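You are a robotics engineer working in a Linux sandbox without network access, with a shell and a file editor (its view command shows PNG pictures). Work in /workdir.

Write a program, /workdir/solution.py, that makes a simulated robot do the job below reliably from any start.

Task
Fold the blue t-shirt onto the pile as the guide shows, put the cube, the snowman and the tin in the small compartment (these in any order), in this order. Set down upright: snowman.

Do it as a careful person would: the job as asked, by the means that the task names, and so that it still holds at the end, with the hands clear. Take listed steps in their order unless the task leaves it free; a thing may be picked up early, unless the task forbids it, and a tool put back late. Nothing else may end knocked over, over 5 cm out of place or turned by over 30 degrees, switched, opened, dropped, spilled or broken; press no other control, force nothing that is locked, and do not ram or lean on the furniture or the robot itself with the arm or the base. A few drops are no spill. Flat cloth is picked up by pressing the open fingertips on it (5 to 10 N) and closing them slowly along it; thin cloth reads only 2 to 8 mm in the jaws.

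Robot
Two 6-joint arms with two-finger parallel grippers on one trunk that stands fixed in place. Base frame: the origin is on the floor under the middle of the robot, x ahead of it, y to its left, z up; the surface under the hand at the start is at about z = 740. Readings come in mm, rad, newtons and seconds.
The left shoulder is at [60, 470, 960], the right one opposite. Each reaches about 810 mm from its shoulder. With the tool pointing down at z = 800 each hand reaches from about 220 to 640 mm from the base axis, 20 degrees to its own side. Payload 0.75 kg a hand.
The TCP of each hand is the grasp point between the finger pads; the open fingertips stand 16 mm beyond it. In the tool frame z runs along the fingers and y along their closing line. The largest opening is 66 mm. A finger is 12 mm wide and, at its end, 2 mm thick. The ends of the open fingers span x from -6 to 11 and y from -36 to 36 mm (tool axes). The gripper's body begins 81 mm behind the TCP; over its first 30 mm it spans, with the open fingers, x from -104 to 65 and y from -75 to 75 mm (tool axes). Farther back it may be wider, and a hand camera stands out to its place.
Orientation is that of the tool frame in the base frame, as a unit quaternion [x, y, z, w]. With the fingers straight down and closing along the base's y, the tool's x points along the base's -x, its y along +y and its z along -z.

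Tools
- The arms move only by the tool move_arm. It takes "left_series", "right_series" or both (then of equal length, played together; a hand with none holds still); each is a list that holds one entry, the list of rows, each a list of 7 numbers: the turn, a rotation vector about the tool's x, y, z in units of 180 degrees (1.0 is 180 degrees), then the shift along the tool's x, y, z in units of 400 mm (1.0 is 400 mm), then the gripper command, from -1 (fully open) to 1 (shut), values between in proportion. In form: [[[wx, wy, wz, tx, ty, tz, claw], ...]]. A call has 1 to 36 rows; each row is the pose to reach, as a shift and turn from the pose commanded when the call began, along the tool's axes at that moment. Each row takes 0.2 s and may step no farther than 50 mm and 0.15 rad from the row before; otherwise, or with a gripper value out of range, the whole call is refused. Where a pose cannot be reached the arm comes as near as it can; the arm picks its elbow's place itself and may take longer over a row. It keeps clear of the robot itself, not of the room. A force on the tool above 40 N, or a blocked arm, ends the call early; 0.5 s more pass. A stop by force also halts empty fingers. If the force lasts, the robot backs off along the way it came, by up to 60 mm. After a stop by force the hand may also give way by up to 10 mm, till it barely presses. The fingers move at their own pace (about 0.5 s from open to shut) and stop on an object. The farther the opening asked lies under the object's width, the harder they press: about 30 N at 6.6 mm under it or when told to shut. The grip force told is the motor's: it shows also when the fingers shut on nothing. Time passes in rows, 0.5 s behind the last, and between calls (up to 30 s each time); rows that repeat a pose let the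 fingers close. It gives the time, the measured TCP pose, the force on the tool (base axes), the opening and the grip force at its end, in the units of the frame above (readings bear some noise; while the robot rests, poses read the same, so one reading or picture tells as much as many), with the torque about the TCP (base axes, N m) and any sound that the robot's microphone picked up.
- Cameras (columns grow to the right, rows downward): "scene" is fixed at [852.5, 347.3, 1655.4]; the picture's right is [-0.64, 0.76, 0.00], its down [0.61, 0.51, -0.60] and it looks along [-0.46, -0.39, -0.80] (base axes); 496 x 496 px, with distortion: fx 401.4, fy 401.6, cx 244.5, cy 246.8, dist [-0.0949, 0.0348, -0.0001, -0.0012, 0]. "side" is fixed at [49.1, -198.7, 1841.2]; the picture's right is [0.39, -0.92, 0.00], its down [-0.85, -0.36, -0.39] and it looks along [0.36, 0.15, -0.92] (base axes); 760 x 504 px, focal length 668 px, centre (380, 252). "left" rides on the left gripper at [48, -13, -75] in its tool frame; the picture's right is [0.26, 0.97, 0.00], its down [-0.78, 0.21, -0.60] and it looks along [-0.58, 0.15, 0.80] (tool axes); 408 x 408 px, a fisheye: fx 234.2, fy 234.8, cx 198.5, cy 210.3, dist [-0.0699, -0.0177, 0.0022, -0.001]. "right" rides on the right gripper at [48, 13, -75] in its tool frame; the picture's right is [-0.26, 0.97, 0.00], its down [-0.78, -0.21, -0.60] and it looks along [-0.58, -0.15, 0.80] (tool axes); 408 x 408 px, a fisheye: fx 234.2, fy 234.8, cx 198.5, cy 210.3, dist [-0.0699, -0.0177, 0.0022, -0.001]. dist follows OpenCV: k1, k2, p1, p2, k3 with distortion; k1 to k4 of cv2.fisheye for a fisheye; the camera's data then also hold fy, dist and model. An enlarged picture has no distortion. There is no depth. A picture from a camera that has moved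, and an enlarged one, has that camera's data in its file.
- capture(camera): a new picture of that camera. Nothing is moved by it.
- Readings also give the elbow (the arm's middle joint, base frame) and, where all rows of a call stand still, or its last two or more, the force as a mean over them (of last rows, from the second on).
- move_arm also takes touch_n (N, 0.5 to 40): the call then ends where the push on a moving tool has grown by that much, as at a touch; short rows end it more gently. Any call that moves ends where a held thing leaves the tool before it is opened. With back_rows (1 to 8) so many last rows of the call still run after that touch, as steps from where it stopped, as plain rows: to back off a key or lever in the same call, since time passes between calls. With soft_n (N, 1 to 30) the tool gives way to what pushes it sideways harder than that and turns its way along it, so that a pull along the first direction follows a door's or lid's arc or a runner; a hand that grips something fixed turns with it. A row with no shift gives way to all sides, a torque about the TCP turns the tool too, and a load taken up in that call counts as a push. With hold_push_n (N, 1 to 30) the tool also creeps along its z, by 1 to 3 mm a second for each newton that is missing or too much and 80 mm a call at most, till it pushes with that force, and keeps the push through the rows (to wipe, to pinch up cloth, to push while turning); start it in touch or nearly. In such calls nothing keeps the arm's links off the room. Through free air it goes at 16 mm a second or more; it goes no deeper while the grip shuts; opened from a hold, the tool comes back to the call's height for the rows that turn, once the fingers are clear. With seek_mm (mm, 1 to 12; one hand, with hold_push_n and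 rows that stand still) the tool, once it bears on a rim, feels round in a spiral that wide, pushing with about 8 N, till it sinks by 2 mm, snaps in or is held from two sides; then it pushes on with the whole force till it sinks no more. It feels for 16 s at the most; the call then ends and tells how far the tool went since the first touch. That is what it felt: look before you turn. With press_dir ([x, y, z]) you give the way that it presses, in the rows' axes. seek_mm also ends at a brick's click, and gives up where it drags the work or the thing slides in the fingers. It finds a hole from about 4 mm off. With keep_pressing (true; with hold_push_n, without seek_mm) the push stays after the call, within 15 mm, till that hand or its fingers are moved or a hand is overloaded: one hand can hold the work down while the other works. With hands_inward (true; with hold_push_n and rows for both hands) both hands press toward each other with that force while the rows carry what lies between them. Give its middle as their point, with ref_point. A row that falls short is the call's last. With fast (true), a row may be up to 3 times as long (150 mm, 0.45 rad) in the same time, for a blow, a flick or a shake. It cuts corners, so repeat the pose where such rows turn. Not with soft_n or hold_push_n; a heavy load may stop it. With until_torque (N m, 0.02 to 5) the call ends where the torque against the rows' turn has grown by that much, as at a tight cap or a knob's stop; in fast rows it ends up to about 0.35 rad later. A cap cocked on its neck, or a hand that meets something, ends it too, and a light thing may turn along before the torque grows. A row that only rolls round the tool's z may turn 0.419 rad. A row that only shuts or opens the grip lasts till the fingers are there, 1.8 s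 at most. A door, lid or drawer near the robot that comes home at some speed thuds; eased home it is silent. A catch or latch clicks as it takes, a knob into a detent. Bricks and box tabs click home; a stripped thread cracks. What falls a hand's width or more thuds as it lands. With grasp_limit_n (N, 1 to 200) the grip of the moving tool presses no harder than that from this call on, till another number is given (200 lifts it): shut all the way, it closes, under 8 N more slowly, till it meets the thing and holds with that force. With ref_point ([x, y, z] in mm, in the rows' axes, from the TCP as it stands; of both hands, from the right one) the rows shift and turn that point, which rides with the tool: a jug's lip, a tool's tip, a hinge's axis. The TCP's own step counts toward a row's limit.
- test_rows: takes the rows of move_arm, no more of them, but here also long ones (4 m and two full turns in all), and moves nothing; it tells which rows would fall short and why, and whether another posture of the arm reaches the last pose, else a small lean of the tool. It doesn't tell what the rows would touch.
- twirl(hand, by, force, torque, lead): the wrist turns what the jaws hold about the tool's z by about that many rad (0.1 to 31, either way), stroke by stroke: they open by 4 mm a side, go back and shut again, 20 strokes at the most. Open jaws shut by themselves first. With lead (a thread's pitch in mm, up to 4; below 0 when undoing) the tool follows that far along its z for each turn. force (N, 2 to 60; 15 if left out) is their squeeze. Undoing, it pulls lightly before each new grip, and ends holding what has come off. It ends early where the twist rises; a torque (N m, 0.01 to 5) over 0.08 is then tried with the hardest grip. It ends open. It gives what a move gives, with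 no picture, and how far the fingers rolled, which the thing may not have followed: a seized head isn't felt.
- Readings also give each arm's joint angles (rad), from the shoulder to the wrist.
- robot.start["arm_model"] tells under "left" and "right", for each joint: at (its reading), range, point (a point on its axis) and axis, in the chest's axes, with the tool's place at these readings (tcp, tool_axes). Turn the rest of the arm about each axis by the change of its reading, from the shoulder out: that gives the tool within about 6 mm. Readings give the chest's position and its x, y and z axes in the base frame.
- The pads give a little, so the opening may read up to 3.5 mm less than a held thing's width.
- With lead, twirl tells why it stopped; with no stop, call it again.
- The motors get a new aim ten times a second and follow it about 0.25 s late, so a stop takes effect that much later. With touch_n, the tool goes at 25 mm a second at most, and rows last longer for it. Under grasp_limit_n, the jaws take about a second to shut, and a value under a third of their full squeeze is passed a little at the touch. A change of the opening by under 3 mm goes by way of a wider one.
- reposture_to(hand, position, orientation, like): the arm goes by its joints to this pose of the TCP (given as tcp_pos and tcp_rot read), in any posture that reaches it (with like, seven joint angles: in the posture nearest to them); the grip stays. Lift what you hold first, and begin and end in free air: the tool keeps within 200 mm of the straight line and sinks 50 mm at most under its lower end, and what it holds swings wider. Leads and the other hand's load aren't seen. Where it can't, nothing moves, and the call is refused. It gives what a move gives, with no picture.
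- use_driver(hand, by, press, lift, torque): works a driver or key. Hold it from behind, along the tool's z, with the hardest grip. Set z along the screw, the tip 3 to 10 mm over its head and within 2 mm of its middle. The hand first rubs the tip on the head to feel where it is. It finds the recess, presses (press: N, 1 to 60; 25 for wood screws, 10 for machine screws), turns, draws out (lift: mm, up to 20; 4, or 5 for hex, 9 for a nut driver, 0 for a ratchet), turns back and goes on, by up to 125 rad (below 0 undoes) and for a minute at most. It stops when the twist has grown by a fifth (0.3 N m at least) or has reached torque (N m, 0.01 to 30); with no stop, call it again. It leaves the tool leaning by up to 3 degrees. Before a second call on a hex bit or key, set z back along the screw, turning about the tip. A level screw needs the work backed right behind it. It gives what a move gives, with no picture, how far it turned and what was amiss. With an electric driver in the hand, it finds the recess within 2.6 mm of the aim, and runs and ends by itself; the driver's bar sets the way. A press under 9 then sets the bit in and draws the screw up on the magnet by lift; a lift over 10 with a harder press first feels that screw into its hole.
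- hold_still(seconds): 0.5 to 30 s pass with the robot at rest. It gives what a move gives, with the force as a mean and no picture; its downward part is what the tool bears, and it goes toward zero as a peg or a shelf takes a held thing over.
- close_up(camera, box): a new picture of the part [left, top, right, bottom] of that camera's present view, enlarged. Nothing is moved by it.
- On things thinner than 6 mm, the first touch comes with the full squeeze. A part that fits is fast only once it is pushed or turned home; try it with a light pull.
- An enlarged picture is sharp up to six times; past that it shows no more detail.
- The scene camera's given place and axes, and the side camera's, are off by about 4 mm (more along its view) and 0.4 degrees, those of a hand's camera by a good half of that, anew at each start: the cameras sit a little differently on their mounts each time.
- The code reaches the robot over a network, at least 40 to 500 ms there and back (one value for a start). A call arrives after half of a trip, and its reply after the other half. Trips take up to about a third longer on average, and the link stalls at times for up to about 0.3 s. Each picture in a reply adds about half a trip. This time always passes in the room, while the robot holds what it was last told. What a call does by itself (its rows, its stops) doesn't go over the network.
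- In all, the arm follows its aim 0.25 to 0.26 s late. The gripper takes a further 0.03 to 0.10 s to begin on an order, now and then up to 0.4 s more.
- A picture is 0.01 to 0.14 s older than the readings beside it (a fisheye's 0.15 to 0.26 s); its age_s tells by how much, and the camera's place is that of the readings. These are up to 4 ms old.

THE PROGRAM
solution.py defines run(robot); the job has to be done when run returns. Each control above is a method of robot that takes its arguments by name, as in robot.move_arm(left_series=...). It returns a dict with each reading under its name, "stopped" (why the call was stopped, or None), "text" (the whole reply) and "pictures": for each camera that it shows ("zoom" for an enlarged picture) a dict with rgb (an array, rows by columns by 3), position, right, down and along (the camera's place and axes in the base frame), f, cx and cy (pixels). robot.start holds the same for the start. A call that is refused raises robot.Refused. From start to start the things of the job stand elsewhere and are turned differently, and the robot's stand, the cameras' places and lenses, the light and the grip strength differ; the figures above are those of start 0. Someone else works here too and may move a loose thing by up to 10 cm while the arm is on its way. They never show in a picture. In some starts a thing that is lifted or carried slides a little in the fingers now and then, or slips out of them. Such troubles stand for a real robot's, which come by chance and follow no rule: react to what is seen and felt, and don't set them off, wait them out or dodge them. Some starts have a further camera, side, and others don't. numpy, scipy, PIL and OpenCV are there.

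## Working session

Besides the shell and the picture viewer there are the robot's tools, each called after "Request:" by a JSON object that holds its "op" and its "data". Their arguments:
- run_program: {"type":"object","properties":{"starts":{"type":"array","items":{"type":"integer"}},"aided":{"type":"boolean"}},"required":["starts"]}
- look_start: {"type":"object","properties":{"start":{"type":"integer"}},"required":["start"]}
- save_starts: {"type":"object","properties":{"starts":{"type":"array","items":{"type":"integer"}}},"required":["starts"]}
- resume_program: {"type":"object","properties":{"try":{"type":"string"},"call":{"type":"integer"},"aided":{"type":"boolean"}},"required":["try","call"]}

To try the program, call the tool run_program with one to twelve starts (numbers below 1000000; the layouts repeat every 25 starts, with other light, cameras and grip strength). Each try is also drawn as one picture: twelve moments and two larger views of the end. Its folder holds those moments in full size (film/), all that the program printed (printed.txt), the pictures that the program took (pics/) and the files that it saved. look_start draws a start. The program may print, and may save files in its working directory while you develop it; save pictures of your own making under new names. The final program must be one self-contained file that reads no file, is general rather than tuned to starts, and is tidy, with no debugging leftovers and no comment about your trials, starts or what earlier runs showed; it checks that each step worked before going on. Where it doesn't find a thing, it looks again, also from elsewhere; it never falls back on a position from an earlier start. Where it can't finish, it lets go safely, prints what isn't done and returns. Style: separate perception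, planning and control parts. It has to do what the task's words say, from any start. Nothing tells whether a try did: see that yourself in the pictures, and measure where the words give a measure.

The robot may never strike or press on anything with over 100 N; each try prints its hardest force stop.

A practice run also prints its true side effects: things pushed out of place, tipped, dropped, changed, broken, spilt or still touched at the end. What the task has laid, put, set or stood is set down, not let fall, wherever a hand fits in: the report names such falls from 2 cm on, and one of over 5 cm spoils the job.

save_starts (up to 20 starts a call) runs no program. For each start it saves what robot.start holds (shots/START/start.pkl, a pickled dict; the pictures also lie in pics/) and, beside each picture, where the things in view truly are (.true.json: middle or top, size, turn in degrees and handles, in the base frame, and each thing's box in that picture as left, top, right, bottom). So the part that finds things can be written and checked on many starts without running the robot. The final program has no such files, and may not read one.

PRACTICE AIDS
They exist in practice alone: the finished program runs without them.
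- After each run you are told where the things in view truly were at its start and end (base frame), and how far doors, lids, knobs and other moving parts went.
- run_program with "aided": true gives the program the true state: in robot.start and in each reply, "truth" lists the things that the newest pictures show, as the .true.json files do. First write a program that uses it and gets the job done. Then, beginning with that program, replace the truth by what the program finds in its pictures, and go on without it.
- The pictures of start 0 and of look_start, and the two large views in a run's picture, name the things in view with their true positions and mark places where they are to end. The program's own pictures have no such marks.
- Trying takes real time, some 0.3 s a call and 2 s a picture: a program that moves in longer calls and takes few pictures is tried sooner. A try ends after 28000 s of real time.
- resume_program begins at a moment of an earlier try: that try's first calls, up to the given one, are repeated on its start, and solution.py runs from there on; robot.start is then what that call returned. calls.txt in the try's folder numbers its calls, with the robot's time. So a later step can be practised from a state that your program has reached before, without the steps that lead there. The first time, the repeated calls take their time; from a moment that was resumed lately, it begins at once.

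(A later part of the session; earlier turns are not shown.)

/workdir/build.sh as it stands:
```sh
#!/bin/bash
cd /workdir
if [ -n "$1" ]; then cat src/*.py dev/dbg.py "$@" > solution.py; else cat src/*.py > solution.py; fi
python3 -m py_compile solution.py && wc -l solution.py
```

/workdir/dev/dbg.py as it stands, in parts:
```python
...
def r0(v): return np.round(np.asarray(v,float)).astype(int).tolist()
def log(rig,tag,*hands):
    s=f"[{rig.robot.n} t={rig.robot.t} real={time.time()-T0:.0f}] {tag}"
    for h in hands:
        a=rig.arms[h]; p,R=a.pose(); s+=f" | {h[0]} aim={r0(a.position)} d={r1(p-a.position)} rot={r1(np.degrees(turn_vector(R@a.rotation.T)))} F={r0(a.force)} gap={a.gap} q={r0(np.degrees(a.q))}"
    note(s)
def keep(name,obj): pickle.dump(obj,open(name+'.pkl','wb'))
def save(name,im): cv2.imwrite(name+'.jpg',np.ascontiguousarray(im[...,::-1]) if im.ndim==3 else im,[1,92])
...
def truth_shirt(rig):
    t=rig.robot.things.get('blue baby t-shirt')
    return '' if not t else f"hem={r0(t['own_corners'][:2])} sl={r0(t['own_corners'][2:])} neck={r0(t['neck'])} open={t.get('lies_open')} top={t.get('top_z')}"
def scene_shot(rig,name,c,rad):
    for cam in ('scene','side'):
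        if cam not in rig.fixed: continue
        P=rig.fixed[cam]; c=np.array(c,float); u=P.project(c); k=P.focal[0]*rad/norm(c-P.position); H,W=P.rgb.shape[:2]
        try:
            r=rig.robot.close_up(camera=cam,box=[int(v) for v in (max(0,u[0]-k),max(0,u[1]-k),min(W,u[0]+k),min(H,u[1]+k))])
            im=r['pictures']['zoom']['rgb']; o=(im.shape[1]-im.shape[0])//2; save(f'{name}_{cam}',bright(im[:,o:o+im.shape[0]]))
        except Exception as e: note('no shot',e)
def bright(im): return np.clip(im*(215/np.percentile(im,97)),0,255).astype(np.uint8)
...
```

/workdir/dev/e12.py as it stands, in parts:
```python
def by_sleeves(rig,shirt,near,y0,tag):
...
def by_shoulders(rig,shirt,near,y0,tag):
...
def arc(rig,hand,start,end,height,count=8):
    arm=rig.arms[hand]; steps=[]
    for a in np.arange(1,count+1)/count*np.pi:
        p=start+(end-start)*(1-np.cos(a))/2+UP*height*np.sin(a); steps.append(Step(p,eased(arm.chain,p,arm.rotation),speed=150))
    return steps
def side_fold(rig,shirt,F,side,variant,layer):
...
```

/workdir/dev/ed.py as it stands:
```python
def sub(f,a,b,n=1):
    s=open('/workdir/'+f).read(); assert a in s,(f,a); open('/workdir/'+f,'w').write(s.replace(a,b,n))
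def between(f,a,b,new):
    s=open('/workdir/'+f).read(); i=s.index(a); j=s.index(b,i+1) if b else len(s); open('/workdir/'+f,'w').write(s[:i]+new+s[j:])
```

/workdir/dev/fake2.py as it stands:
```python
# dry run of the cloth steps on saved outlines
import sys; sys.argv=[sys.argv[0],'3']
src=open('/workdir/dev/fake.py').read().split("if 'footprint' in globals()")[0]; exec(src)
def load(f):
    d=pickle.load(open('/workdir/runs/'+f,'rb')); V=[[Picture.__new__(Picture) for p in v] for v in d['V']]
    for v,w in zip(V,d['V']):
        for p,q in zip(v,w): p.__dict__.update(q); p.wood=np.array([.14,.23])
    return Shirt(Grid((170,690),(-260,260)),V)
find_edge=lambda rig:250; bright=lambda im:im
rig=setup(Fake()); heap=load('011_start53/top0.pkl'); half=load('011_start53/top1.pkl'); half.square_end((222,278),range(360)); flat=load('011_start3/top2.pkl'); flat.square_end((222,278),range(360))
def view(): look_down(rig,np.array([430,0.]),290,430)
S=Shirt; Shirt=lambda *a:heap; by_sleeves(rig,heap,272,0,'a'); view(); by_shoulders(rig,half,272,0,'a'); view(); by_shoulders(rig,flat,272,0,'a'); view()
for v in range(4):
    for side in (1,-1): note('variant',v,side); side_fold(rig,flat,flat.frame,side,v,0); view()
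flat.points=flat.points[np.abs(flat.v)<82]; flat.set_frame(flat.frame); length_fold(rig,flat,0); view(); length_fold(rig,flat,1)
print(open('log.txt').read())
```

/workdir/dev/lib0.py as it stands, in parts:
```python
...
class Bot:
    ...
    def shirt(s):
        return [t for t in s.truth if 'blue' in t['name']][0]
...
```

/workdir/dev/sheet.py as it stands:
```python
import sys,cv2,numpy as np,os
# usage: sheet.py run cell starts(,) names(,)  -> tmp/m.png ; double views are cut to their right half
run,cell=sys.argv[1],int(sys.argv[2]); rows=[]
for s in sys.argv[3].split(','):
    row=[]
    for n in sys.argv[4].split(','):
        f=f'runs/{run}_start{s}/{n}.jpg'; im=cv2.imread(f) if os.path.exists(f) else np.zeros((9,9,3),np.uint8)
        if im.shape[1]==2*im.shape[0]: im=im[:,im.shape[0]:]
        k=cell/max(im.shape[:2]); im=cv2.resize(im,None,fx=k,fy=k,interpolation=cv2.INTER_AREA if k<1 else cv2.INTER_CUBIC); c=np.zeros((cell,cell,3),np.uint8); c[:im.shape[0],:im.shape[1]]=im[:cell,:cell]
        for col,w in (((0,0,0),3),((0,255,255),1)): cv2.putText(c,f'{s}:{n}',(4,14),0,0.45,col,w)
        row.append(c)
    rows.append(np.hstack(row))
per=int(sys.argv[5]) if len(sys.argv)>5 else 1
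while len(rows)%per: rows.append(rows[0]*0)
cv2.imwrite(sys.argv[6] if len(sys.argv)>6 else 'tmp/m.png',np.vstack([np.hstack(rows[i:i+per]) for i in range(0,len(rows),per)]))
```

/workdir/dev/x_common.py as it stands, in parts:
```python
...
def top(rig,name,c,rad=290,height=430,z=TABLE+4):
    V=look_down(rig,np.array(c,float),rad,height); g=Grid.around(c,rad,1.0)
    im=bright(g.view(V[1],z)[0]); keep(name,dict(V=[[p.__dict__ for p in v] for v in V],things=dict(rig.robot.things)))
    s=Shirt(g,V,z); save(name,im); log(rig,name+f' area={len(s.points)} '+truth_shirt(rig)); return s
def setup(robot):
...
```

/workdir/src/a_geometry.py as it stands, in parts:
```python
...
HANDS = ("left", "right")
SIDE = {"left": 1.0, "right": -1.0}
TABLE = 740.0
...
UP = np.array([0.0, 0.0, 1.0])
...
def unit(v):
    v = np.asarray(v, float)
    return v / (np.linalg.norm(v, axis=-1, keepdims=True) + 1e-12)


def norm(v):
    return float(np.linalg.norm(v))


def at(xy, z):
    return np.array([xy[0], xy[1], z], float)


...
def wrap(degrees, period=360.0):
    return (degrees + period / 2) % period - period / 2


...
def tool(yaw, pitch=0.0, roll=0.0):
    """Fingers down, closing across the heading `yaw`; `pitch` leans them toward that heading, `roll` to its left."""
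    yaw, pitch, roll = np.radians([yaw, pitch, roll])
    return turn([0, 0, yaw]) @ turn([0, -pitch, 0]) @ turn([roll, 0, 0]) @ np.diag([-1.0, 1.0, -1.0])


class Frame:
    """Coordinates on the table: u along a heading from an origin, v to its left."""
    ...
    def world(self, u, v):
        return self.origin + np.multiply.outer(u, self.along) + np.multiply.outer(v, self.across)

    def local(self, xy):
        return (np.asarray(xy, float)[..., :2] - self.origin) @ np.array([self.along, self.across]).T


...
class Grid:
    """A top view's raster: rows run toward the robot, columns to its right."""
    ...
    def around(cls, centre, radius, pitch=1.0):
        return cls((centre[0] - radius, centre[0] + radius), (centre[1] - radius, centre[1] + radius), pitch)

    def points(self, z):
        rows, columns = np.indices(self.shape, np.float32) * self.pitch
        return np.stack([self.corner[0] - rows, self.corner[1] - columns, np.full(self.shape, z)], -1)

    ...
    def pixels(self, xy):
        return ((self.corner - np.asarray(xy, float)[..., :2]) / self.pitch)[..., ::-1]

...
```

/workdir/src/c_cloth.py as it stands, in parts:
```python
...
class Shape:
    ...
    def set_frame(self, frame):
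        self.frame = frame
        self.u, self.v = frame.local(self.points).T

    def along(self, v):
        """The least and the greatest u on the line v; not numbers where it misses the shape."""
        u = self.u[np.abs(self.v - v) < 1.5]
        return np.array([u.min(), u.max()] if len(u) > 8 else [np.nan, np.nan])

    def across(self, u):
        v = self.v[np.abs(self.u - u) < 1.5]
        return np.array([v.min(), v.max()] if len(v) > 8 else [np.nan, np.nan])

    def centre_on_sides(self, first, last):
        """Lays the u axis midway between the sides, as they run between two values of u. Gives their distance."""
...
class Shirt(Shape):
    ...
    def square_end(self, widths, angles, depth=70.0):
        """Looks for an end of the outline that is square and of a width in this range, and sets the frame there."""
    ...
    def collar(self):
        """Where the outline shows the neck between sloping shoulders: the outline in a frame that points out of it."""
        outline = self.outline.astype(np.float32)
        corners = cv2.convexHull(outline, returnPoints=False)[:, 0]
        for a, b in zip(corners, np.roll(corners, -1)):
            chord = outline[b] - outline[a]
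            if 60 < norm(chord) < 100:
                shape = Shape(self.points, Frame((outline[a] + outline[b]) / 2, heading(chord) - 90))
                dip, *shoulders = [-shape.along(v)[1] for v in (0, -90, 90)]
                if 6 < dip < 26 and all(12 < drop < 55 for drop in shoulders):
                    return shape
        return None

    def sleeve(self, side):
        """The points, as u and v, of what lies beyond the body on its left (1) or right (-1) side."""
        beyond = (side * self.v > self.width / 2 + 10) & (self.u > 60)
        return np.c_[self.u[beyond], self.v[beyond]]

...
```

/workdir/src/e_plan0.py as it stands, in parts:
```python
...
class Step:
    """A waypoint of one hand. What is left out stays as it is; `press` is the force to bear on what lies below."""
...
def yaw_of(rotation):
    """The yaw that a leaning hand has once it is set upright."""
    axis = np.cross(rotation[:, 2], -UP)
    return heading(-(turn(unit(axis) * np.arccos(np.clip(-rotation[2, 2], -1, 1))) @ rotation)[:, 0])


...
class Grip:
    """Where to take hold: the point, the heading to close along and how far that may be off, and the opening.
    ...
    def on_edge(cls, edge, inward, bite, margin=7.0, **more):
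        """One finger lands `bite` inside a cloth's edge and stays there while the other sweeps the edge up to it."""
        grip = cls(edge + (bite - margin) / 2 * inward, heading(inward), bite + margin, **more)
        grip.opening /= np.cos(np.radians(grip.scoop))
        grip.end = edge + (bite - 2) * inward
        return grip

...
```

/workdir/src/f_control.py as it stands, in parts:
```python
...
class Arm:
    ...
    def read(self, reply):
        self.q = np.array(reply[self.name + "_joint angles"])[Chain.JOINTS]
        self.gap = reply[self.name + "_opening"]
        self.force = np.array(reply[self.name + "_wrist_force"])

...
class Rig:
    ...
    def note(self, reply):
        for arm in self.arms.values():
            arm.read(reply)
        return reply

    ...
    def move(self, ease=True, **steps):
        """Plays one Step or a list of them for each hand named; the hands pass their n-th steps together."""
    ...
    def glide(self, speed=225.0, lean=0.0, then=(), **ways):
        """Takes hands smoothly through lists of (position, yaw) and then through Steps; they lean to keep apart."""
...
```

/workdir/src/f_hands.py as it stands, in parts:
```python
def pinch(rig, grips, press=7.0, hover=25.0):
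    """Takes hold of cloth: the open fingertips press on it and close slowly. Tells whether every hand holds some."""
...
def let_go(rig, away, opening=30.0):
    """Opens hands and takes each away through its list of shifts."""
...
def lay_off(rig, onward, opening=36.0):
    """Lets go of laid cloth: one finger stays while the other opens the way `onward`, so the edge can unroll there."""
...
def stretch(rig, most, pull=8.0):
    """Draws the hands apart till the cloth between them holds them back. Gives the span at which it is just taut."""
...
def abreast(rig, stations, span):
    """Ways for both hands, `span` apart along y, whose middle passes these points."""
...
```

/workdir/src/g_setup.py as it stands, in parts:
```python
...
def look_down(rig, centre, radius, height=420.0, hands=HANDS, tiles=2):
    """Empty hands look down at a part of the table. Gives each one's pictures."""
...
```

```bash
cd /workdir; sed -i 's/all(12 < drop < 55/all(14 < drop < 45/' src/c_cloth.py; cp dev/e12.py dev/e13.py; python3 - <<'E'
exec(open('dev/ed.py').read())
f='dev/e13.py'
between(f,'def by_shoulders','def arc(','''def by_shoulders(rig,shirt,collar,near,y0,tag):
    grips={}; F=(collar or shirt).frame
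    for side in (1,-1):
        hand='left' if side*F.across[1]>0 else 'right'
        if collar: v=side*98; grips[hand]=Grip.on_edge(F.world(collar.along(v)[1],v),-F.along,18,slack=25)
        else:
            edge=np.abs(shirt.across(min(shirt.sleeve(side)[:,0])-25)[(1+side)//2]); v=side*(edge+16)
            grips[hand]=Grip.on_edge(F.world(shirt.along(v)[0],v),F.along,20,slack=25)
    if not pinch(rig,grips): return let_go(rig,{h:[60*UP] for h in HANDS})
    L,R=rig.arms['left'],rig.arms['right']; span=norm(L.position-R.position)
    ways=abreast(rig,[(near+100,y0,1000),(near+5,y0,1100)],span)
    rig.glide(lean=15 if collar else 0,**{h:[(rig.arms[h].position+50*UP,yaw_of(rig.arms[h].rotation))]+w for h,w in ways.items()})
    if not collar: span=stretch(rig,span+50,6)
    scene_shot(rig,tag+'_hang',[near,y0,940],260); log(rig,'hang '+truth_shirt(rig))
    rig.glide(lean=15 if collar else 0,**abreast(rig,[(near-25,y0,1060),(near+60,y0,1000),(near+190,y0,830),(near+(295 if collar else 280),y0,750)],span))
    lay_off(rig,{h:np.array([1.,0]) for h in HANDS},30)
''')
between(f,'def side_fold',None,'''def side_fold(rig,shirt,F,side,variant,layer):
    shirt.set_frame(F); same='left' if side>0 else 'right'; other='right' if side>0 else 'left'; inward=-side*F.across; k=(1+side)//2; line=81
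    v=shirt.across(15)[k]; corner=F.world(shirt.along(v-side*15)[0],v)
    if variant%2==0: hem=Grip.on_edge(corner+5*F.along,unit(inward+0.6*F.along),26,margin=3,slack=0)
    else: hem=Grip.on_edge(corner+12*F.along,unit(inward+0.45*F.along),18,margin=5,slack=5)
    sl=shirt.sleeve(side); tip=sl[(side*sl[:,1]).argmax()]; u=tip[0]-(5,18,5,18)[variant]
    cuff=Grip.on_edge(F.world(u,shirt.across(u)[k]),inward,(18,18,20,20)[variant],slack=10,scoop=(0,0,22,22)[variant])
    grips={same:cuff,other:hem}; pinch(rig,grips); steps={}
    for h,g in grips.items():
        r=side*F.local(g.end)[1]-line; end=at(g.end+inward*(2*r-(4 if g is hem else 4)),TABLE+(10 if g is hem else 12+layer))
        steps[h]=arc(rig,h,at(g.end,TABLE+3),end,22 if g is hem else 0.55*r)
    rig.move(**steps); log(rig,'folded',*grips)
    lay_off(rig,{h:inward for h in grips})
def length_fold(rig,shirt,variant):
    F=shirt.frame; grips={}; w=shirt.across(15); mid=w.mean(); half=(w[1]-w[0])/2-(20 if variant%2 else 28)
    for h in HANDS:
        v=mid+SIDE[h]*half; grips[h]=Grip.on_edge(F.world(shirt.along(v)[0],v),F.along,22,slack=10)
    pinch(rig,grips); target=2*(shirt.length-178)-8; ways={}
    for h,g in grips.items():
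        u,v=F.local(g.end); ways[h]=arc(rig,h,at(g.end,TABLE+3),at(F.world(target-u,v-mid),TABLE+20),85 if variant<2 else 115,12)
    rig.move(**ways); log(rig,'length',*HANDS); scene_shot(rig,'length',[*F.world(200,0),760],230)
    lay_off(rig,{h:F.along for h in HANDS})
def transfer(rig,shirt,P,variant):
    F=shirt.frame; u0=np.median([shirt.along(v)[0] for v in (-20,0,20)]); length=shirt.u.max()-u0; edge=F.world(u0,0); R=rig.arms['right']
    rig.move(left=Step([330,380,1000],tool(-30,30)))
    if variant==0: g=Grip.on_edge(edge,F.along,30,10,slack=0,yaw=90)
    if variant==1: g=Grip.on_edge(edge,F.along,30,10,slack=0,yaw=90,scoop=15)
    if variant>=2: g=Grip.on_edge(edge,F.along,30,10,slack=0,yaw=90,scoop=(30,40)[variant-2]); g.end=edge+(28,38)[variant-2]*F.along
    pinch(rig,dict(right=g),hover=30); scene_shot(rig,'t_pinch',at(F.world(u0+80,0),760),170)
    r=length-25; yaw=F.angle+90; pivot=u0+length
    up=[(at(F.world(pivot-r*np.cos(a)-12*a,0),TABLE+4+r*np.sin(a)),yaw) for a in np.radians([20,40,60])]
    high=784+r+30; far=P.world(89-20,0)
    rig.glide(speed=150,right=up+[(at(F.world(pivot-80,-20),high),yaw)]); scene_shot(rig,'t_hang',R.position-70*UP,170)
    mid=(R.position[:2]+far)/2
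    rig.glide(speed=170,right=[(at(mid,high),(yaw+P.angle-90)/2),(at(far,high),P.angle-90)]); scene_shot(rig,'t_over',R.position-90*UP,170); log(rig,'over '+truth_shirt(rig),'right')
    down=[(at(P.world(89+8-r*np.cos(a)-8*np.cos(a),0),784+10+r*np.sin(a)),P.angle-90) for a in np.radians([80,60,40,20,0])]
    rig.glide(speed=120,right=down); log(rig,'laid','right'); scene_shot(rig,'t_laid',at(P.origin,790),170)
    lay_off(rig,dict(right=-P.along),44)
    V=look_down(rig,P.origin,170,380,('right',),1); g=Grid.around(P.origin,160,0.6); im=bright(g.view(V[0],795)[0]); keep('pile',dict(V=[[p.__dict__ for p in v] for v in V],things=dict(rig.robot.things)))
    cv2.polylines(im,[g.pixels(P.world(np.array([1,1,-1,-1])*89,np.array([1,-1,-1,1])*81.5)).astype(np.int32)],True,(255,255,0),1); save('pile',im); scene_shot(rig,'t_end',at(P.origin,790),150); log(rig,'end '+truth_shirt(rig)); note(rig.robot.things['blue baby t-shirt'])
def main(robot):
    rig=setup(robot); near=max(rig.edge+22,252); y0=0; variant=rig.number//25%4; c=[near+170,y0]
    for k in range(6):
        s=top(rig,f'top{k}',c); hem=len(s.points)>48000 and s.square_end((222,278),range(360)); collar=s.collar()
        sleeves=hem and [len(s.sleeve(i)) for i in (1,-1)]; note('hem',hem and r0([*s.frame.origin,s.frame.angle,s.width,s.length]),sleeves,s.print_shows,bool(collar))
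        if hem and s.length>318 and min(sleeves)>2200 and abs(wrap(s.frame.angle))<15: break
        if k==4: return
        if collar and abs(wrap(collar.frame.angle))<50: by_shoulders(rig,s,collar,near,y0,f'g{k}')
        elif hem and abs(wrap(s.frame.angle))>140 and min(sleeves)>700: by_shoulders(rig,s,None,near,y0,f'g{k}')
        else: by_sleeves(rig,s,near,y0,f'g{k}')
    F=s.frame; length=s.length; save('flat',cv2.imread(f'top{k}.jpg')[...,::-1])
    side_fold(rig,s,F,1,variant,0); s=top(rig,'side1',c); s.width=250; s.set_frame(F); note('sides',[r0(np.nan_to_num(s.across(u))) for u in range(15,310,40)])
    side_fold(rig,s,F,-1,variant,5); s=top(rig,'side2',c); s.set_frame(F); note('sides',[r0(np.nan_to_num(s.across(u))) for u in range(15,310,40)])
    s.centre_on_sides(15,280); F=s.frame; s.length=s.u.max(); length_fold(rig,s,variant); s=top(rig,'half',c,z=750); s.set_frame(F); note('size',r0([s.u.min(),s.u.max(),s.v.min(),s.v.max()]))
    s.centre_on_sides(s.u.min()+20,s.u.max()-45)
    t={3:(393,-378,6),20:(484,-412,-3),22:(408,-406,16)}[rig.number%25]; transfer(rig,s,Frame(t,t[2]),variant)
''')
f='dev/fake2.py'
between(f,'S=Shirt;',None,'''S=Shirt; Shirt=lambda *a:heap; by_sleeves(rig,heap,272,0,'a'); view(); by_shoulders(rig,half,None,272,0,'a'); view(); by_shoulders(rig,flat,flat.collar(),272,0,'a'); view()
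flat.points=flat.points-(35,0); flat.set_frame(Frame(flat.frame.origin-(35,0),flat.frame.angle))
for v in (0,3):
    for side in (1,-1): note('variant',v,side); side_fold(rig,flat,flat.frame,side,v,0); view()
flat.points=flat.points[np.abs(flat.v)<82]; flat.set_frame(flat.frame); length_fold(rig,flat,0); view()
flat.points=flat.points[flat.u>150]; flat.set_frame(flat.frame); rig.robot.things['blue baby t-shirt']={'own_corners':np.zeros((4,3)),'neck':[0,0]}
for v,t in ((0,(393,-378,6)),(2,(484,-412,-3)),(3,(385,-330,-22))): transfer(rig,flat,Frame(t,t[2]),v); view()
print(open('log.txt').read())
''')
E
./build.sh dev/x_common.py dev/e13.py; python3 dev/fake2.py | sed 's/d=\[[^]]*\] rot=\[[^]]*\] F=\[[^]]*\]//g; s/ real=[0-9]*//; s/hem=.*top=//' | grep -v "own_corners\|folded"| cut -c1-180
```

```text
1308 solution.py
edge 250
[8 t=14.0] pinch True yaw86/lean0 | r aim=[427, -123, 742]  gap=3 q=[44, 45, 81, -2, 57, -42]
[15 t=29.7] pinch True yaw-91/lean0 | l aim=[410, 88, 742]  gap=3 q=[49, 46, 78, 1, 55, -37]
[18 t=33.8] stretch 431
[30 t=50.4] pinch True yaw88/lean0 yaw-92/lean0 | r aim=[314, -173, 742]  gap=3 q=[51, 28, 113, -2, 41, -37] | l aim=[284, 117, 742]  gap=3 q=[60, 30, 106, 1, 40, -27]
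[36 t=56.8] stretch 353
[38 t=57.4] hang 778.0
[50 t=75.0] pinch True yaw-85/lean20 yaw65/lean45 | l aim=[581, 146, 745]  gap=3 q=[27, 56, 59, 20, 55, -64] | r aim=[597, -50, 748]  gap=3 q=[32, 59, 63, 51, 32, -75]
[53 t=79.1] hang 778.0
variant 0 1
[65 t=96.7] pinch True yaw6/lean0 yaw37/lean15 | l aim=[478, 205, 742]  gap=3 q=[34, 42, 86, 1, 51, 44] | r aim=[286, 102, 744]  gap=3 q=[72, 58, 54, -12, 59, 39]
variant 0 -1
[78 t=116.4] pinch True yaw6/lean0 yaw-25/lean25 | r aim=[554, -157, 742]  gap=3 q=[34, 63, 44, -2, 75, 27] | l aim=[308, -105, 745]  gap=3 q=[75, 56, 58, -22, 50, 68]
variant 3 1
[91 t=136.1] pinch True yaw6/lean22 yaw35/lean15 | l aim=[467, 191, 742]  gap=3 q=[28, 37, 101, 33, 33, 13] | r aim=[286, 108, 744]  gap=3 q=[73, 60, 50, -12, 61, 41]
variant 3 -1
[104 t=155.8] pinch True yaw6/lean22 yaw-23/lean25 | r aim=[541, -152, 742]  gap=3 q=[27, 54, 65, 23, 58, 8] | l aim=[310, -111, 745]  gap=3 q=[75, 58, 54, -22, 52, 69]
[117 t=175.5] pinch True yaw-84/lean25 yaw106/lean35 | l aim=[292, 52, 745]  gap=3 q=[58, 32, 111, 39, 17, -57] | r aim=[303, -55, 747]  gap=3 q=[48, 37, 108, 62, 35, -113]
[118 t=179.2] length | l aim=[539, 79, 760]  gap=3 q=[34, 52, 64, 27, 47, -60] | r aim=[551, -28, 760]  gap=3 q=[32, 62, 53, 50, 53, -109]
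[131 t=193.9] pinch True yaw96/lean15 | r aim=[454, 16, 744]  gap=3 q=[48, 64, 42, 10, 67, -53]
[139 t=204.1] over 778.0 | r aim=[462, -371, 966]  gap=3 q=[14, 9, 92, -1, 80, 99]
[140 t=206.8] laid | r aim=[330, -385, 794]  gap=3 q=[19, 8, 137, -1, 39, 102]
[148 t=214.0] end 778.0
[158 t=225.8] pinch True yaw96/lean30 | r aim=[454, 16, 742]  gap=3 q=[60, 58, 60, -33, 51, -18]
[166 t=236.2] over 778.0 | r aim=[553, -416, 966]  gap=3 q=[7, 25, 67, -1, 88, 100]
[167 t=238.9] laid | r aim=[421, -409, 794]  gap=3 q=[11, 18, 118, -1, 46, 103]
[175 t=246.1] end 778.0
[185 t=258.1] pinch True yaw96/lean40 | r aim=[464, 17, 742]  gap=3 q=[61, 58, 65, -50, 46, -2]
[193 t=269.1] over 778.0 | r aim=[449, -356, 966]  gap=3 q=[17, 7, 94, -1, 79, 129]
[194 t=271.8] laid | r aim=[327, -306, 794]  gap=3 q=[33, 11, 130, -1, 41, 145]
[202 t=280.0] end 778.0
```

Request:
{"op": "run_program", "data": {"starts": [3,28,53,78,20,45,70,95,22,47,72,97], "aided": true}}

```text
start 3: the program ran to its end; ended at 126 s after 80 calls; force stops 0; side effects: gt tee is still touched; picture: runs/013_start3/film.png
truly, at the start (base frame, mm): blue baby t-shirt middle [404.0, -33.0, 760.0], its own corners (two of the hem, then the upper outer ends) [[361.0, -9.0, 741.0], [392.0, -15.0, 742.0], [343.0, 1.0, 743.0], [432.0, -88.0, 741.0]], the middle of its top edge [414.0, 36.0, 742.0], 28% lying open; cube middle [403.0, 265.0, 758.0], turned 93.0 degrees; small compartment top [555.0, -360.0, 744.0], turned -85.0 degrees; snowman middle [402.0, 355.0, 771.0], turned 91.0 degrees; tin middle [314.0, 231.0, 752.0], turned 147.0 degrees; folded teal baby t-shirt middle [393.0, -378.0, 774.0], turned -84.0 degrees; folded red baby t-shirt middle [403.0, -371.0, 754.0], turned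 -87.0 degrees; brown gift hamper middle [441.0, -369.0, 752.0], turned -85.0 degrees; folding guide middle [758.0, -106.0, 873.0], turned -98.0 degrees
truly, at the end (base frame, mm): blue baby t-shirt middle [430.0, -15.0, 745.0], its own corners (two of the hem, then the upper outer ends) [[263.0, -131.0, 742.0], [273.0, 52.0, 765.0], [513.0, -28.0, 756.0], [525.0, -188.0, 745.0]], the middle of its top edge [584.0, 20.0, 742.0], 74% lying open; cube middle [403.0, 265.0, 758.0], turned 93.0 degrees; small compartment top [555.0, -360.0, 744.0], turned -85.0 degrees; snowman middle [402.0, 355.0, 771.0], turned 91.0 degrees; tin middle [318.0, 237.0, 752.0], turned 153.0 degrees; brown gift hamper middle [441.0, -369.0, 752.0], turned -85.0 degrees; folded red baby t-shirt middle [403.0, -371.0, 754.0], turned -87.0 degrees; folded teal baby t-shirt middle [393.0, -378.0, 774.0], turned -84.0 degrees; folding guide middle [758.0, -106.0, 873.0], turned -98.0 degrees

start 28: the program ran to its end; ended at 93 s after 64 calls; force stops 0; side effects: gt tee is still touched; picture: runs/013_start28/film.png
truly, at the start (base frame, mm): blue baby t-shirt middle [404.0, -33.0, 760.0], its own corners (two of the hem, then the upper outer ends) [[361.0, -9.0, 741.0], [392.0, -15.0, 742.0], [343.0, 1.0, 743.0], [432.0, -88.0, 741.0]], the middle of its top edge [414.0, 36.0, 742.0], 28% lying open; cube middle [403.0, 265.0, 758.0], turned 93.0 degrees; small compartment top [555.0, -360.0, 744.0], turned -85.0 degrees; snowman middle [402.0, 355.0, 771.0], turned 91.0 degrees; tin middle [314.0, 231.0, 752.0], turned 147.0 degrees; folded teal baby t-shirt middle [393.0, -378.0, 774.0], turned -84.0 degrees; folded red baby t-shirt middle [403.0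, -371.0, 754.0], turned -87.0 degrees; brown gift hamper middle [441.0, -369.0, 752.0], turned -85.0 degrees; folding guide middle [758.0, -106.0, 873.0], turned -98.0 degrees
truly, at the end (base frame, mm): blue baby t-shirt middle [465.0, 44.0, 746.0], its own corners (two of the hem, then the upper outer ends) [[287.0, -49.0, 742.0], [355.0, 193.0, 750.0], [492.0, 236.0, 750.0], [536.0, -164.0, 749.0]], the middle of its top edge [571.0, 51.0, 742.0], 78% lying open; cube middle [403.0, 265.0, 758.0], turned 93.0 degrees; small compartment top [555.0, -360.0, 744.0], turned -85.0 degrees; snowman middle [402.0, 355.0, 771.0], turned 91.0 degrees; tin middle [312.0, 238.0, 752.0], turned 145.0 degrees; folding guide middle [758.0, -106.0, 873.0], turned -98.0 degrees; brown gift hamper middle [441.0, -369.0, 752.0], turned -85.0 degrees; folded red baby t-shirt middle [403.0, -371.0, 754.0], turned -87.0 degrees; folded teal baby t-shirt middle [393.0, -378.0, 774.0], turned -84.0 degrees

start 53: the program ran to its end; ended at 131 s after 93 calls; force stops 0; side effects: none; picture: runs/013_start53/film.png
truly, at the start (base frame, mm): blue baby t-shirt middle [404.0, -33.0, 760.0], its own corners (two of the hem, then the upper outer ends) [[361.0, -9.0, 741.0], [392.0, -15.0, 742.0], [343.0, 1.0, 743.0], [432.0, -88.0, 741.0]], the middle of its top edge [414.0, 36.0, 742.0], 28% lying open; cube middle [403.0, 265.0, 758.0], turned 93.0 degrees; small compartment top [555.0, -360.0, 744.0], turned -85.0 degrees; snowman middle [402.0, 355.0, 771.0], turned 91.0 degrees; tin middle [314.0, 231.0, 752.0], turned 147.0 degrees; folded teal baby t-shirt middle [393.0, -378.0, 774.0], turned -84.0 degrees; folded red baby t-shirt middle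 [403.0, -371.0, 754.0], turned -87.0 degrees; brown gift hamper middle [441.0, -369.0, 752.0], turned -85.0 degrees
truly, at the end (base frame, mm): blue baby t-shirt middle [426.0, -4.0, 745.0], its own corners (two of the hem, then the upper outer ends) [[244.0, -126.0, 742.0], [254.0, 127.0, 744.0], [477.0, 115.0, 758.0], [509.0, -136.0, 741.0]], the middle of its top edge [580.0, -7.0, 742.0], 92% lying open; cube middle [403.0, 265.0, 758.0], turned 93.0 degrees; small compartment top [555.0, -360.0, 744.0], turned -85.0 degrees; snowman middle [402.0, 355.0, 771.0], turned 91.0 degrees; tin middle [321.0, 240.0, 752.0], turned 156.0 degrees; folded teal baby t-shirt middle [393.0, -378.0, 774.0], turned -84.0 degrees

start 78: the program ran to its end; ended at 175 s after 95 calls; force stops 0; side effects: gt tee is still touched; picture: runs/013_start78/film.png
truly, at the start (base frame, mm): blue baby t-shirt middle [404.0, -33.0, 760.0], its own corners (two of the hem, then the upper outer ends) [[361.0, -9.0, 741.0], [392.0, -15.0, 742.0], [343.0, 1.0, 743.0], [432.0, -88.0, 741.0]], the middle of its top edge [414.0, 36.0, 742.0], 28% lying open; cube middle [403.0, 265.0, 758.0], turned 93.0 degrees; small compartment top [555.0, -360.0, 744.0], turned -85.0 degrees; snowman middle [402.0, 355.0, 771.0], turned 91.0 degrees; tin middle [314.0, 231.0, 752.0], turned 147.0 degrees; folded teal baby t-shirt middle [393.0, -378.0, 774.0], turned -84.0 degrees; folded red baby t-shirt middle [403.0, -371.0, 754.0], turned -87.0 degrees; brown gift hamper middle [441.0, -369.0, 752.0], turned -85.0 degrees
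truly, at the end (base frame, mm): blue baby t-shirt middle [427.0, -22.0, 746.0], its own corners (two of the hem, then the upper outer ends) [[251.0, -123.0, 743.0], [270.0, 68.0, 744.0], [488.0, -15.0, 767.0], [511.0, -198.0, 747.0]], the middle of its top edge [580.0, 8.0, 742.0], 73% lying open; cube middle [403.0, 265.0, 758.0], turned 93.0 degrees; small compartment top [555.0, -360.0, 744.0], turned -85.0 degrees; snowman middle [402.0, 355.0, 771.0], turned 91.0 degrees; tin middle [317.0, 247.0, 752.0], turned 153.0 degrees; brown gift hamper middle [441.0, -369.0, 752.0], turned -85.0 degrees; folded red baby t-shirt middle [403.0, -371.0, 754.0], turned -87.0 degrees; folded teal baby t-shirt middle [393.0, -378.0, 774.0], turned -84.0 degrees; folding guide middle [758.0, -106.0, 873.0], turned -98.0 degrees

start 20: the program ran to its end; ended at 155 s after 92 calls; force stops 0; side effects: none; picture: runs/013_start20/film.png
truly, at the start (base frame, mm): blue baby t-shirt middle [393.0, -76.0, 760.0], its own corners (two of the hem, then the upper outer ends) [[347.0, -58.0, 741.0], [379.0, -59.0, 742.0], [329.0, -50.0, 743.0], [428.0, -127.0, 741.0]], the middle of its top edge [395.0, -6.0, 742.0], 28% lying open; cube middle [380.0, 339.0, 758.0], turned -122.0 degrees; small compartment top [647.0, -418.0, 744.0], turned -94.0 degrees; snowman middle [547.0, 331.0, 771.0], turned 51.0 degrees; tin middle [518.0, 245.0, 752.0], turned -132.0 degrees; folded teal baby t-shirt middle [484.0, -412.0, 774.0], turned -93.0 degrees; folded red baby t-shirt middle [493.0, -412.0, 754.0], turned -96.0 degrees; brown gift hamper middle [533.0, -410.0, 752.0], turned -94.0 degrees; folding guide middle [750.0, 15.0, 873.0], turned -93.0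 degrees
truly, at the end (base frame, mm): blue baby t-shirt middle [434.0, -2.0, 744.0], its own corners (two of the hem, then the upper outer ends) [[257.0, -132.0, 742.0], [256.0, 126.0, 745.0], [478.0, 126.0, 760.0], [513.0, -138.0, 741.0]], the middle of its top edge [589.0, -1.0, 742.0], 95% lying open; cube middle [380.0, 339.0, 758.0], turned -122.0 degrees; small compartment top [647.0, -418.0, 744.0], turned -94.0 degrees; snowman middle [547.0, 331.0, 771.0], turned 51.0 degrees; tin middle [518.0, 245.0, 752.0], turned -132.0 degrees

start 45: the program ran to its end; ended at 164 s after 95 calls; force stops 0; side effects: none; picture: runs/013_start45/film.png
truly, at the start (base frame, mm): blue baby t-shirt middle [393.0, -76.0, 760.0], its own corners (two of the hem, then the upper outer ends) [[347.0, -58.0, 741.0], [379.0, -59.0, 742.0], [329.0, -50.0, 743.0], [428.0, -127.0, 741.0]], the middle of its top edge [395.0, -6.0, 742.0], 28% lying open; cube middle [380.0, 339.0, 758.0], turned -122.0 degrees; small compartment top [647.0, -418.0, 744.0], turned -94.0 degrees; snowman middle [547.0, 331.0, 771.0], turned 51.0 degrees; tin middle [518.0, 245.0, 752.0], turned -132.0 degrees; folded teal baby t-shirt middle [484.0, -412.0, 774.0], turned -93.0 degrees; folded red baby t-shirt middle [493.0, -412.0, 754.0], turned -96.0 degrees
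truly, at the end (base frame, mm): blue baby t-shirt middle [434.0, -12.0, 744.0], its own corners (two of the hem, then the upper outer ends) [[257.0, -138.0, 751.0], [257.0, 108.0, 742.0], [516.0, 181.0, 748.0], [493.0, -157.0, 741.0]], the middle of its top edge [589.0, -5.0, 742.0], 93% lying open; cube middle [380.0, 339.0, 758.0], turned -122.0 degrees; small compartment top [647.0, -418.0, 744.0], turned -94.0 degrees; snowman middle [547.0, 331.0, 771.0], turned 51.0 degrees; tin middle [518.0, 245.0, 752.0], turned -132.0 degrees

start 70: the program ran to its end; ended at 131 s after 93 calls; force stops 0; side effects: none; picture: runs/013_start70/film.png
truly, at the start (base frame, mm): blue baby t-shirt middle [393.0, -76.0, 760.0], its own corners (two of the hem, then the upper outer ends) [[347.0, -58.0, 741.0], [379.0, -59.0, 742.0], [329.0, -50.0, 743.0], [428.0, -127.0, 741.0]], the middle of its top edge [395.0, -6.0, 742.0], 28% lying open; cube middle [380.0, 339.0, 758.0], turned -122.0 degrees; small compartment top [646.0, -419.0, 744.0], turned -94.0 degrees; snowman middle [547.0, 331.0, 771.0], turned 51.0 degrees; tin middle [518.0, 245.0, 752.0], turned -132.0 degrees
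truly, at the end (base frame, mm): blue baby t-shirt middle [433.0, -17.0, 744.0], its own corners (two of the hem, then the upper outer ends) [[255.0, -147.0, 747.0], [257.0, 100.0, 742.0], [520.0, 176.0, 744.0], [469.0, -118.0, 759.0]], the middle of its top edge [587.0, -13.0, 742.0], 94% lying open; cube middle [380.0, 339.0, 758.0], turned -122.0 degrees; small compartment top [646.0, -419.0, 744.0], turned -94.0 degrees; snowman middle [547.0, 331.0, 771.0], turned 51.0 degrees; tin middle [518.0, 245.0, 752.0], turned -132.0 degrees

start 95: the program ran to its end; ended at 136 s after 93 calls; force stops 0; side effects: none; picture: runs/013_start95/film.png
truly, at the start (base frame, mm): blue baby t-shirt middle [393.0, -76.0, 760.0], its own corners (two of the hem, then the upper outer ends) [[347.0, -58.0, 741.0], [379.0, -59.0, 742.0], [329.0, -50.0, 743.0], [428.0, -127.0, 741.0]], the middle of its top edge [395.0, -6.0, 742.0], 28% lying open; cube middle [380.0, 339.0, 758.0], turned -122.0 degrees; small compartment top [646.0, -419.0, 744.0], turned -94.0 degrees; snowman middle [547.0, 331.0, 771.0], turned 51.0 degrees; tin middle [518.0, 245.0, 752.0], turned -132.0 degrees; folded teal baby t-shirt middle [484.0, -412.0, 774.0], turned -93.0 degrees; folding guide middle [750.0, 15.0, 873.0], turned -93.0 degrees
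truly, at the end (base frame, mm): blue baby t-shirt middle [428.0, 2.0, 745.0], its own corners (two of the hem, then the upper outer ends) [[247.0, -116.0, 749.0], [278.0, 118.0, 742.0], [487.0, 177.0, 744.0], [490.0, -141.0, 741.0]], the middle of its top edge [582.0, 6.0, 742.0], 87% lying open; cube middle [380.0, 339.0, 758.0], turned -122.0 degrees; small compartment top [646.0, -419.0, 744.0], turned -94.0 degrees; snowman middle [547.0, 331.0, 771.0], turned 51.0 degrees; tin middle [518.0, 245.0, 752.0], turned -132.0 degrees

start 22: the program ran to its end; ended at 138 s after 92 calls; force stops 0; side effects: none; picture: runs/013_start22/film.png
truly, at the start (base frame, mm): blue baby t-shirt middle [345.0, -30.0, 760.0], its own corners (two of the hem, then the upper outer ends) [[296.0, -26.0, 741.0], [327.0, -18.0, 742.0], [276.0, -24.0, 743.0], [393.0, -69.0, 741.0]], the middle of its top edge [326.0, 37.0, 742.0], 28% lying open; cube middle [456.0, 418.0, 758.0], turned -3.0 degrees; small compartment top [563.0, -358.0, 744.0], turned -75.0 degrees; snowman middle [324.0, 251.0, 771.0], turned 14.0 degrees; tin middle [450.0, 270.0, 752.0], turned 132.0 degrees
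truly, at the end (base frame, mm): blue baby t-shirt middle [419.0, -4.0, 744.0], its own corners (two of the hem, then the upper outer ends) [[238.0, -126.0, 751.0], [245.0, 126.0, 746.0], [506.0, 184.0, 747.0], [492.0, -124.0, 741.0]], the middle of its top edge [574.0, -4.0, 742.0], 93% lying open; cube middle [456.0, 418.0, 758.0], turned -3.0 degrees; small compartment top [563.0, -358.0, 744.0], turned -75.0 degrees; snowman middle [324.0, 251.0, 771.0], turned 14.0 degrees; tin middle [450.0, 270.0, 752.0], turned 132.0 degrees

start 47: the program ran to its end; ended at 138 s after 82 calls; force stops 0; side effects: none; picture: runs/013_start47/film.png
truly, at the start (base frame, mm): blue baby t-shirt middle [345.0, -30.0, 760.0], its own corners (two of the hem, then the upper outer ends) [[296.0, -26.0, 741.0], [327.0, -18.0, 742.0], [276.0, -24.0, 743.0], [393.0, -68.0, 741.0]], the middle of its top edge [326.0, 37.0, 742.0], 28% lying open; cube middle [456.0, 418.0, 758.0], turned -3.0 degrees; small compartment top [563.0, -358.0, 744.0], turned -75.0 degrees; snowman middle [324.0, 251.0, 771.0], turned 14.0 degrees; tin middle [450.0, 270.0, 752.0], turned 132.0 degrees; folded teal baby t-shirt middle [408.0, -406.0, 774.0], turned -74.0 degrees; folded red baby t-shirt middle [415.0, -394.0, 754.0], turned -76.0 degrees; brown gift hamper middle [453.0, -388.0, 752.0], turned -75.0 degrees
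truly, at the end (base frame, mm): blue baby t-shirt middle [452.0, 40.0, 747.0], its own corners (two of the hem, then the upper outer ends) [[278.0, -40.0, 742.0], [369.0, 196.0, 742.0], [464.0, 225.0, 748.0], [521.0, -172.0, 747.0]], the middle of its top edge [547.0, 40.0, 742.0], 73% lying open; cube middle [456.0, 418.0, 758.0], turned -3.0 degrees; small compartment top [563.0, -358.0, 744.0], turned -75.0 degrees; snowman middle [324.0, 251.0, 771.0], turned 14.0 degrees; tin middle [450.0, 270.0, 752.0], turned 132.0 degrees

start 72: the program ran to its end; ended at 180 s after 96 calls; force stops 0; side effects: gt tee is still touched; picture: runs/013_start72/film.png
truly, at the start (base frame, mm): blue baby t-shirt middle [345.0, -30.0, 760.0], its own corners (two of the hem, then the upper outer ends) [[296.0, -26.0, 741.0], [327.0, -18.0, 742.0], [276.0, -24.0, 743.0], [393.0, -69.0, 741.0]], the middle of its top edge [326.0, 37.0, 742.0], 28% lying open; cube middle [456.0, 418.0, 758.0], turned -3.0 degrees; small compartment top [563.0, -358.0, 744.0], turned -75.0 degrees; snowman middle [324.0, 251.0, 771.0], turned 14.0 degrees; tin middle [450.0, 270.0, 752.0], turned 132.0 degrees; folded teal baby t-shirt middle [408.0, -406.0, 774.0], turned -74.0 degrees; folded red baby t-shirt middle [415.0, -394.0, 754.0], turned -76.0 degrees; brown gift hamper middle [453.0, -388.0, 752.0], turned -75.0 degrees
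truly, at the end (base frame, mm): blue baby t-shirt middle [423.0, -24.0, 745.0], its own corners (two of the hem, then the upper outer ends) [[248.0, -127.0, 742.0], [258.0, 44.0, 764.0], [492.0, -25.0, 763.0], [504.0, -206.0, 749.0]], the middle of its top edge [579.0, -10.0, 742.0], 78% lying open; cube middle [456.0, 418.0, 758.0], turned -3.0 degrees; small compartment top [563.0, -358.0, 744.0], turned -75.0 degrees; snowman middle [324.0, 251.0, 771.0], turned 14.0 degrees; tin middle [450.0, 270.0, 752.0], turned 132.0 degrees; brown gift hamper middle [453.0, -388.0, 752.0], turned -75.0 degrees; folded red baby t-shirt middle [415.0, -394.0, 754.0], turned -76.0 degrees; folded teal baby t-shirt middle [408.0, -406.0, 774.0], turned -74.0 degrees; folding guide middle [803.0, -174.0, 873.0], turned -82.0 degrees

start 97: the program ran to its end; ended at 179 s after 121 calls; force stops 0; side effects: none; picture: runs/013_start97/film.png
truly, at the start (base frame, mm): blue baby t-shirt middle [345.0, -30.0, 760.0], its own corners (two of the hem, then the upper outer ends) [[296.0, -26.0, 741.0], [327.0, -18.0, 742.0], [276.0, -24.0, 743.0], [393.0, -68.0, 741.0]], the middle of its top edge [326.0, 37.0, 742.0], 28% lying open; cube middle [456.0, 418.0, 758.0], turned -3.0 degrees; small compartment top [563.0, -358.0, 744.0], turned -75.0 degrees; snowman middle [324.0, 251.0, 771.0], turned 14.0 degrees; tin middle [450.0, 270.0, 752.0], turned 132.0 degrees
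truly, at the end (base frame, mm): blue baby t-shirt middle [418.0, -407.0, 804.0], its own corners (two of the hem, then the upper outer ends) [[404.0, -339.0, 786.0], [447.0, -443.0, 785.0], [438.0, -385.0, 797.0], [487.0, -320.0, 766.0]], the middle of its top edge [466.0, -391.0, 786.0], 28% lying open; cube middle [456.0, 418.0, 758.0], turned -3.0 degrees; small compartment top [563.0, -358.0, 744.0], turned -75.0 degrees; snowman middle [324.0, 251.0, 771.0], turned 14.0 degrees; tin middle [450.0, 270.0, 752.0], turned 132.0 degrees; folded teal baby t-shirt middle [408.0, -406.0, 774.0], turned -74.0 degrees; folded red baby t-shirt middle [415.0, -394.0, 754.0], turned -76.0 degrees; brown gift hamper middle [453.0, -388.0, 752.0], turned -75.0 degrees
```

```bash
cd /workdir; python3 dev/sheet.py 013 200 3,28,53,78,20,45,70,95,22,47,72,97 top1,top2,top3,top4 2; for s in 3 28 78 47 72; do echo == $s; grep '^\[' runs/013_start$s/log.txt | tail -1 | cut -c1-60; grep -A1 'line.*in \(main\|side_fold\|by_\)' runs/013_start$s/log.txt | tail -1 | cut -c1-100; tail -2 runs/013_start$s/log.txt | cut -c1-220; done; python3 dev/sheet.py 013 320 97 flat,side1,side2,length_scene,half 1 tmp/n1.png;  python3 dev/sheet.py 013 320 97 t_pinch_scene,t_hang_scene,t_over_scene,t_laid_scene,pile 1 tmp/n2.png; python3 -c "
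import cv2,numpy as np; cv2.imwrite('tmp/n.png',np.vstack([cv2.imread('tmp/n1.png'),cv2.imread('tmp/n2.png')]))"; tail -22 runs/013_start97/log.txt | sed 's/ rot=\[[^]]*\]//g; s/ q=\[[^]]*\]//g; s/ real=[0-9]*//' | cut -c1-200
```

```text
== 3
[75 t=114.5 real=663] side1 area=68658 hem=[[263, -131, 742]
    grips={same:cuff,other:hem}; pinch(rig,grips); steps={}
<run_path>.Halted: left hand out of reach, approached as far as the arm can: row 2 (row 2: the arm would meet the robot's body; short by 6.0 mm and 0.0 rad)

== 28
[59 t=82.3 real=456] top2 area=73046 hem=[[287, -49, 742], [
    if not pinch(rig,grips): return let_go(rig,{h:[60*UP] for h in HANDS})
<run_path>.Halted: right hand out of reach, approached as far as the arm can: row 2 (row 2: joint 2 at its end (1 is at the shoulder); short by 10.0 mm and 0.0 rad)

== 78
[90 t=161.3 real=828] side1 area=69506 hem=[[251, -123, 745]
    grips={same:cuff,other:hem}; pinch(rig,grips); steps={}
<run_path>.Halted: left hand out of reach, approached as far as the arm can: row 1 (row 1: the arm would meet the robot's body; short by 5.0 mm and 0.0 rad)

== 47
[82 t=136.0 real=699] top4 area=68605 hem=[[278, -40, 742], 
[82 t=136.0 real=699] top4 area=68605 hem=[[278, -40, 742], [369, 196, 742]] sl=[[464, 225, 748], [521, -172, 747]] neck=[547, 40, 742] open=0.73 top=770.0
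hem [319, 76, 339, 257, 264] [3085, 2478] False True
== 72
[91 t=166.6 real=811] side1 area=73399 hem=[[248, -128, 742]
    grips={same:cuff,other:hem}; pinch(rig,grips); steps={}
<run_path>.Halted: left hand out of reach, approached as far as the arm can: row 2 (row 2: the arm would meet the robot's body; short by 8.0 mm and 0.0 rad)

[44 t=69.7] pinch True yaw91/lean0 yaw-89/lean0 | r aim=[357, -133, 742] d=[1.4, -2.9, -0.4] F=[4, 3, 0] gap=2.2 | l aim=[336, 151, 742] d=[4.7, 1.5, 2.9] F=[5, -2, 1] gap=2.5
[50 t=76.3] stretch 330
[52 t=76.3] hang hem=[[291, -112, 833], [276, 118, 834]] sl=[[254, 192, 1062], [278, -209, 1076]] neck=[279, -5, 1122] open=0.17 top=1135.0
[60 t=85.2] top2 area=90023 hem=[[269, -122, 742], [263, 132, 749]] sl=[[502, 194, 747], [520, -196, 744]] neck=[586, 9, 742] open=0.96 top=760.0
hem [255, 15, -2, 252, 337] [4609, 3910] False True
[64 t=95.5] pinch True yaw-2/lean22 yaw27/lean25 | l aim=[478, 183, 742] d=[4.8, 4.7, 2.9] F=[-4, 5, 8] gap=2.8 | r aim=[278, 122, 745] d=[-5.6, 2.3, 0.6] F=[3, 10, 1] gap=1.9
[65 t=98.7] folded | l aim=[471, -3, 752] d=[1.2, 0.0, 1.3] F=[-7, 8, 2] gap=2.8 | r aim=[276, 72, 750] d=[-0.7, 1.1, -0.0] F=[0, 2, 3] gap=1.9
[73 t=106.7] side1 area=67432 hem=[[265, -122, 742], [269, 47, 750]] sl=[[502, -23, 751], [516, -193, 746]] neck=[584, 10, 742] open=0.72 top=778.0
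sides [[-123, 39], [-123, 52], [-124, 70], [-122, 79], [-122, 83], [-175, 86], [-194, 86], [-124, 82]]
[77 t=117.0] pinch True yaw-2/lean22 yaw-31/lean10 | r aim=[490, -165, 742] d=[3.2, -4.2, -0.3] F=[-6, -4, 7] gap=1.6 | l aim=[274, -95, 743] d=[-5.2, -3.0, 2.6] F=[3, -10, 3] gap=2.8
[78 t=119.9] folded | r aim=[496, 12, 757] d=[-2.0, -2.3, -4.9] F=[-7, -8, 2] gap=1.6 | l aim=[275, -43, 750] d=[-0.1, 0.1, -0.6] F=[1, -3, 3] gap=2.8
[86 t=127.7] side2 area=49021 hem=[[267, -50, 750], [264, 50, 750]] sl=[[499, -30, 749], [521, 9, 767]] neck=[579, 4, 742] open=0.53 top=778.0
sides [[-77, 43], [-81, 52], [-82, 70], [-82, 77], [-81, 79], [-79, 81], [-80, 80], [-76, 76]]
[90 t=139.4] pinch True yaw-98/lean30 yaw-78/lean25 | l aim=[276, 36, 746] d=[-4.0, -5.1, 5.0] F=[-4, 5, 12] gap=2.5 | r aim=[266, -44, 745] d=[-5.0, 0.3, -1.9] F=[-4, -3, 4] gap=2.8
[91 t=144.4] length | l aim=[533, 49, 760] d=[1.6, -4.5, 4.5] F=[1, -2, 2] gap=2.5 | r aim=[548, -31, 760] d=[-1.1, 0.4, -0.1] F=[-3, -1, 2] gap=2.8
[100 t=152.0] half area=26584 hem=[[565, -30, 753], [545, 44, 772]] sl=[[496, -31, 744], [521, 5, 757]] neck=[576, 2, 742] open=0.31 top=790.0
size [148, 325, -92, 86]
[104 t=161.1] pinch True yaw86/lean40 | r aim=[441, 7, 742] d=[-7.1, 4.8, 2.4] F=[-6, -6, 10] gap=3.7
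[112 t=169.7] over hem=[[412, -351, 808], [443, -437, 804]] sl=[[470, -362, 847], [478, -323, 786]] neck=[467, -390, 795] open=0.16 top=979.0 | r aim=[474, -387, 965] d=[-0.1, 0.2, 0.5] F=[6, 1, 1] ga
[113 t=172.7] laid | r aim=[348, -423, 794] d=[-0.6, -0.4, 0.3] F=[2, 0, 6] gap=3.1
[121 t=179.0] end hem=[[404, -339, 786], [447, -443, 785]] sl=[[438, -385, 797], [487, -320, 766]] neck=[466, -391, 786] open=0.28 top=843.0
{'name': 'blue baby t-shirt', 'centre': [418.0, -407.0, 804.0], 'corners': [[335.0, -446.0, 799.0], [431.0, -514.0, 779.0], [503.0, -340.0, 790.0], [396.0, -324.0, 794.0]], 'top_z': 843.0, 'own_corner
```

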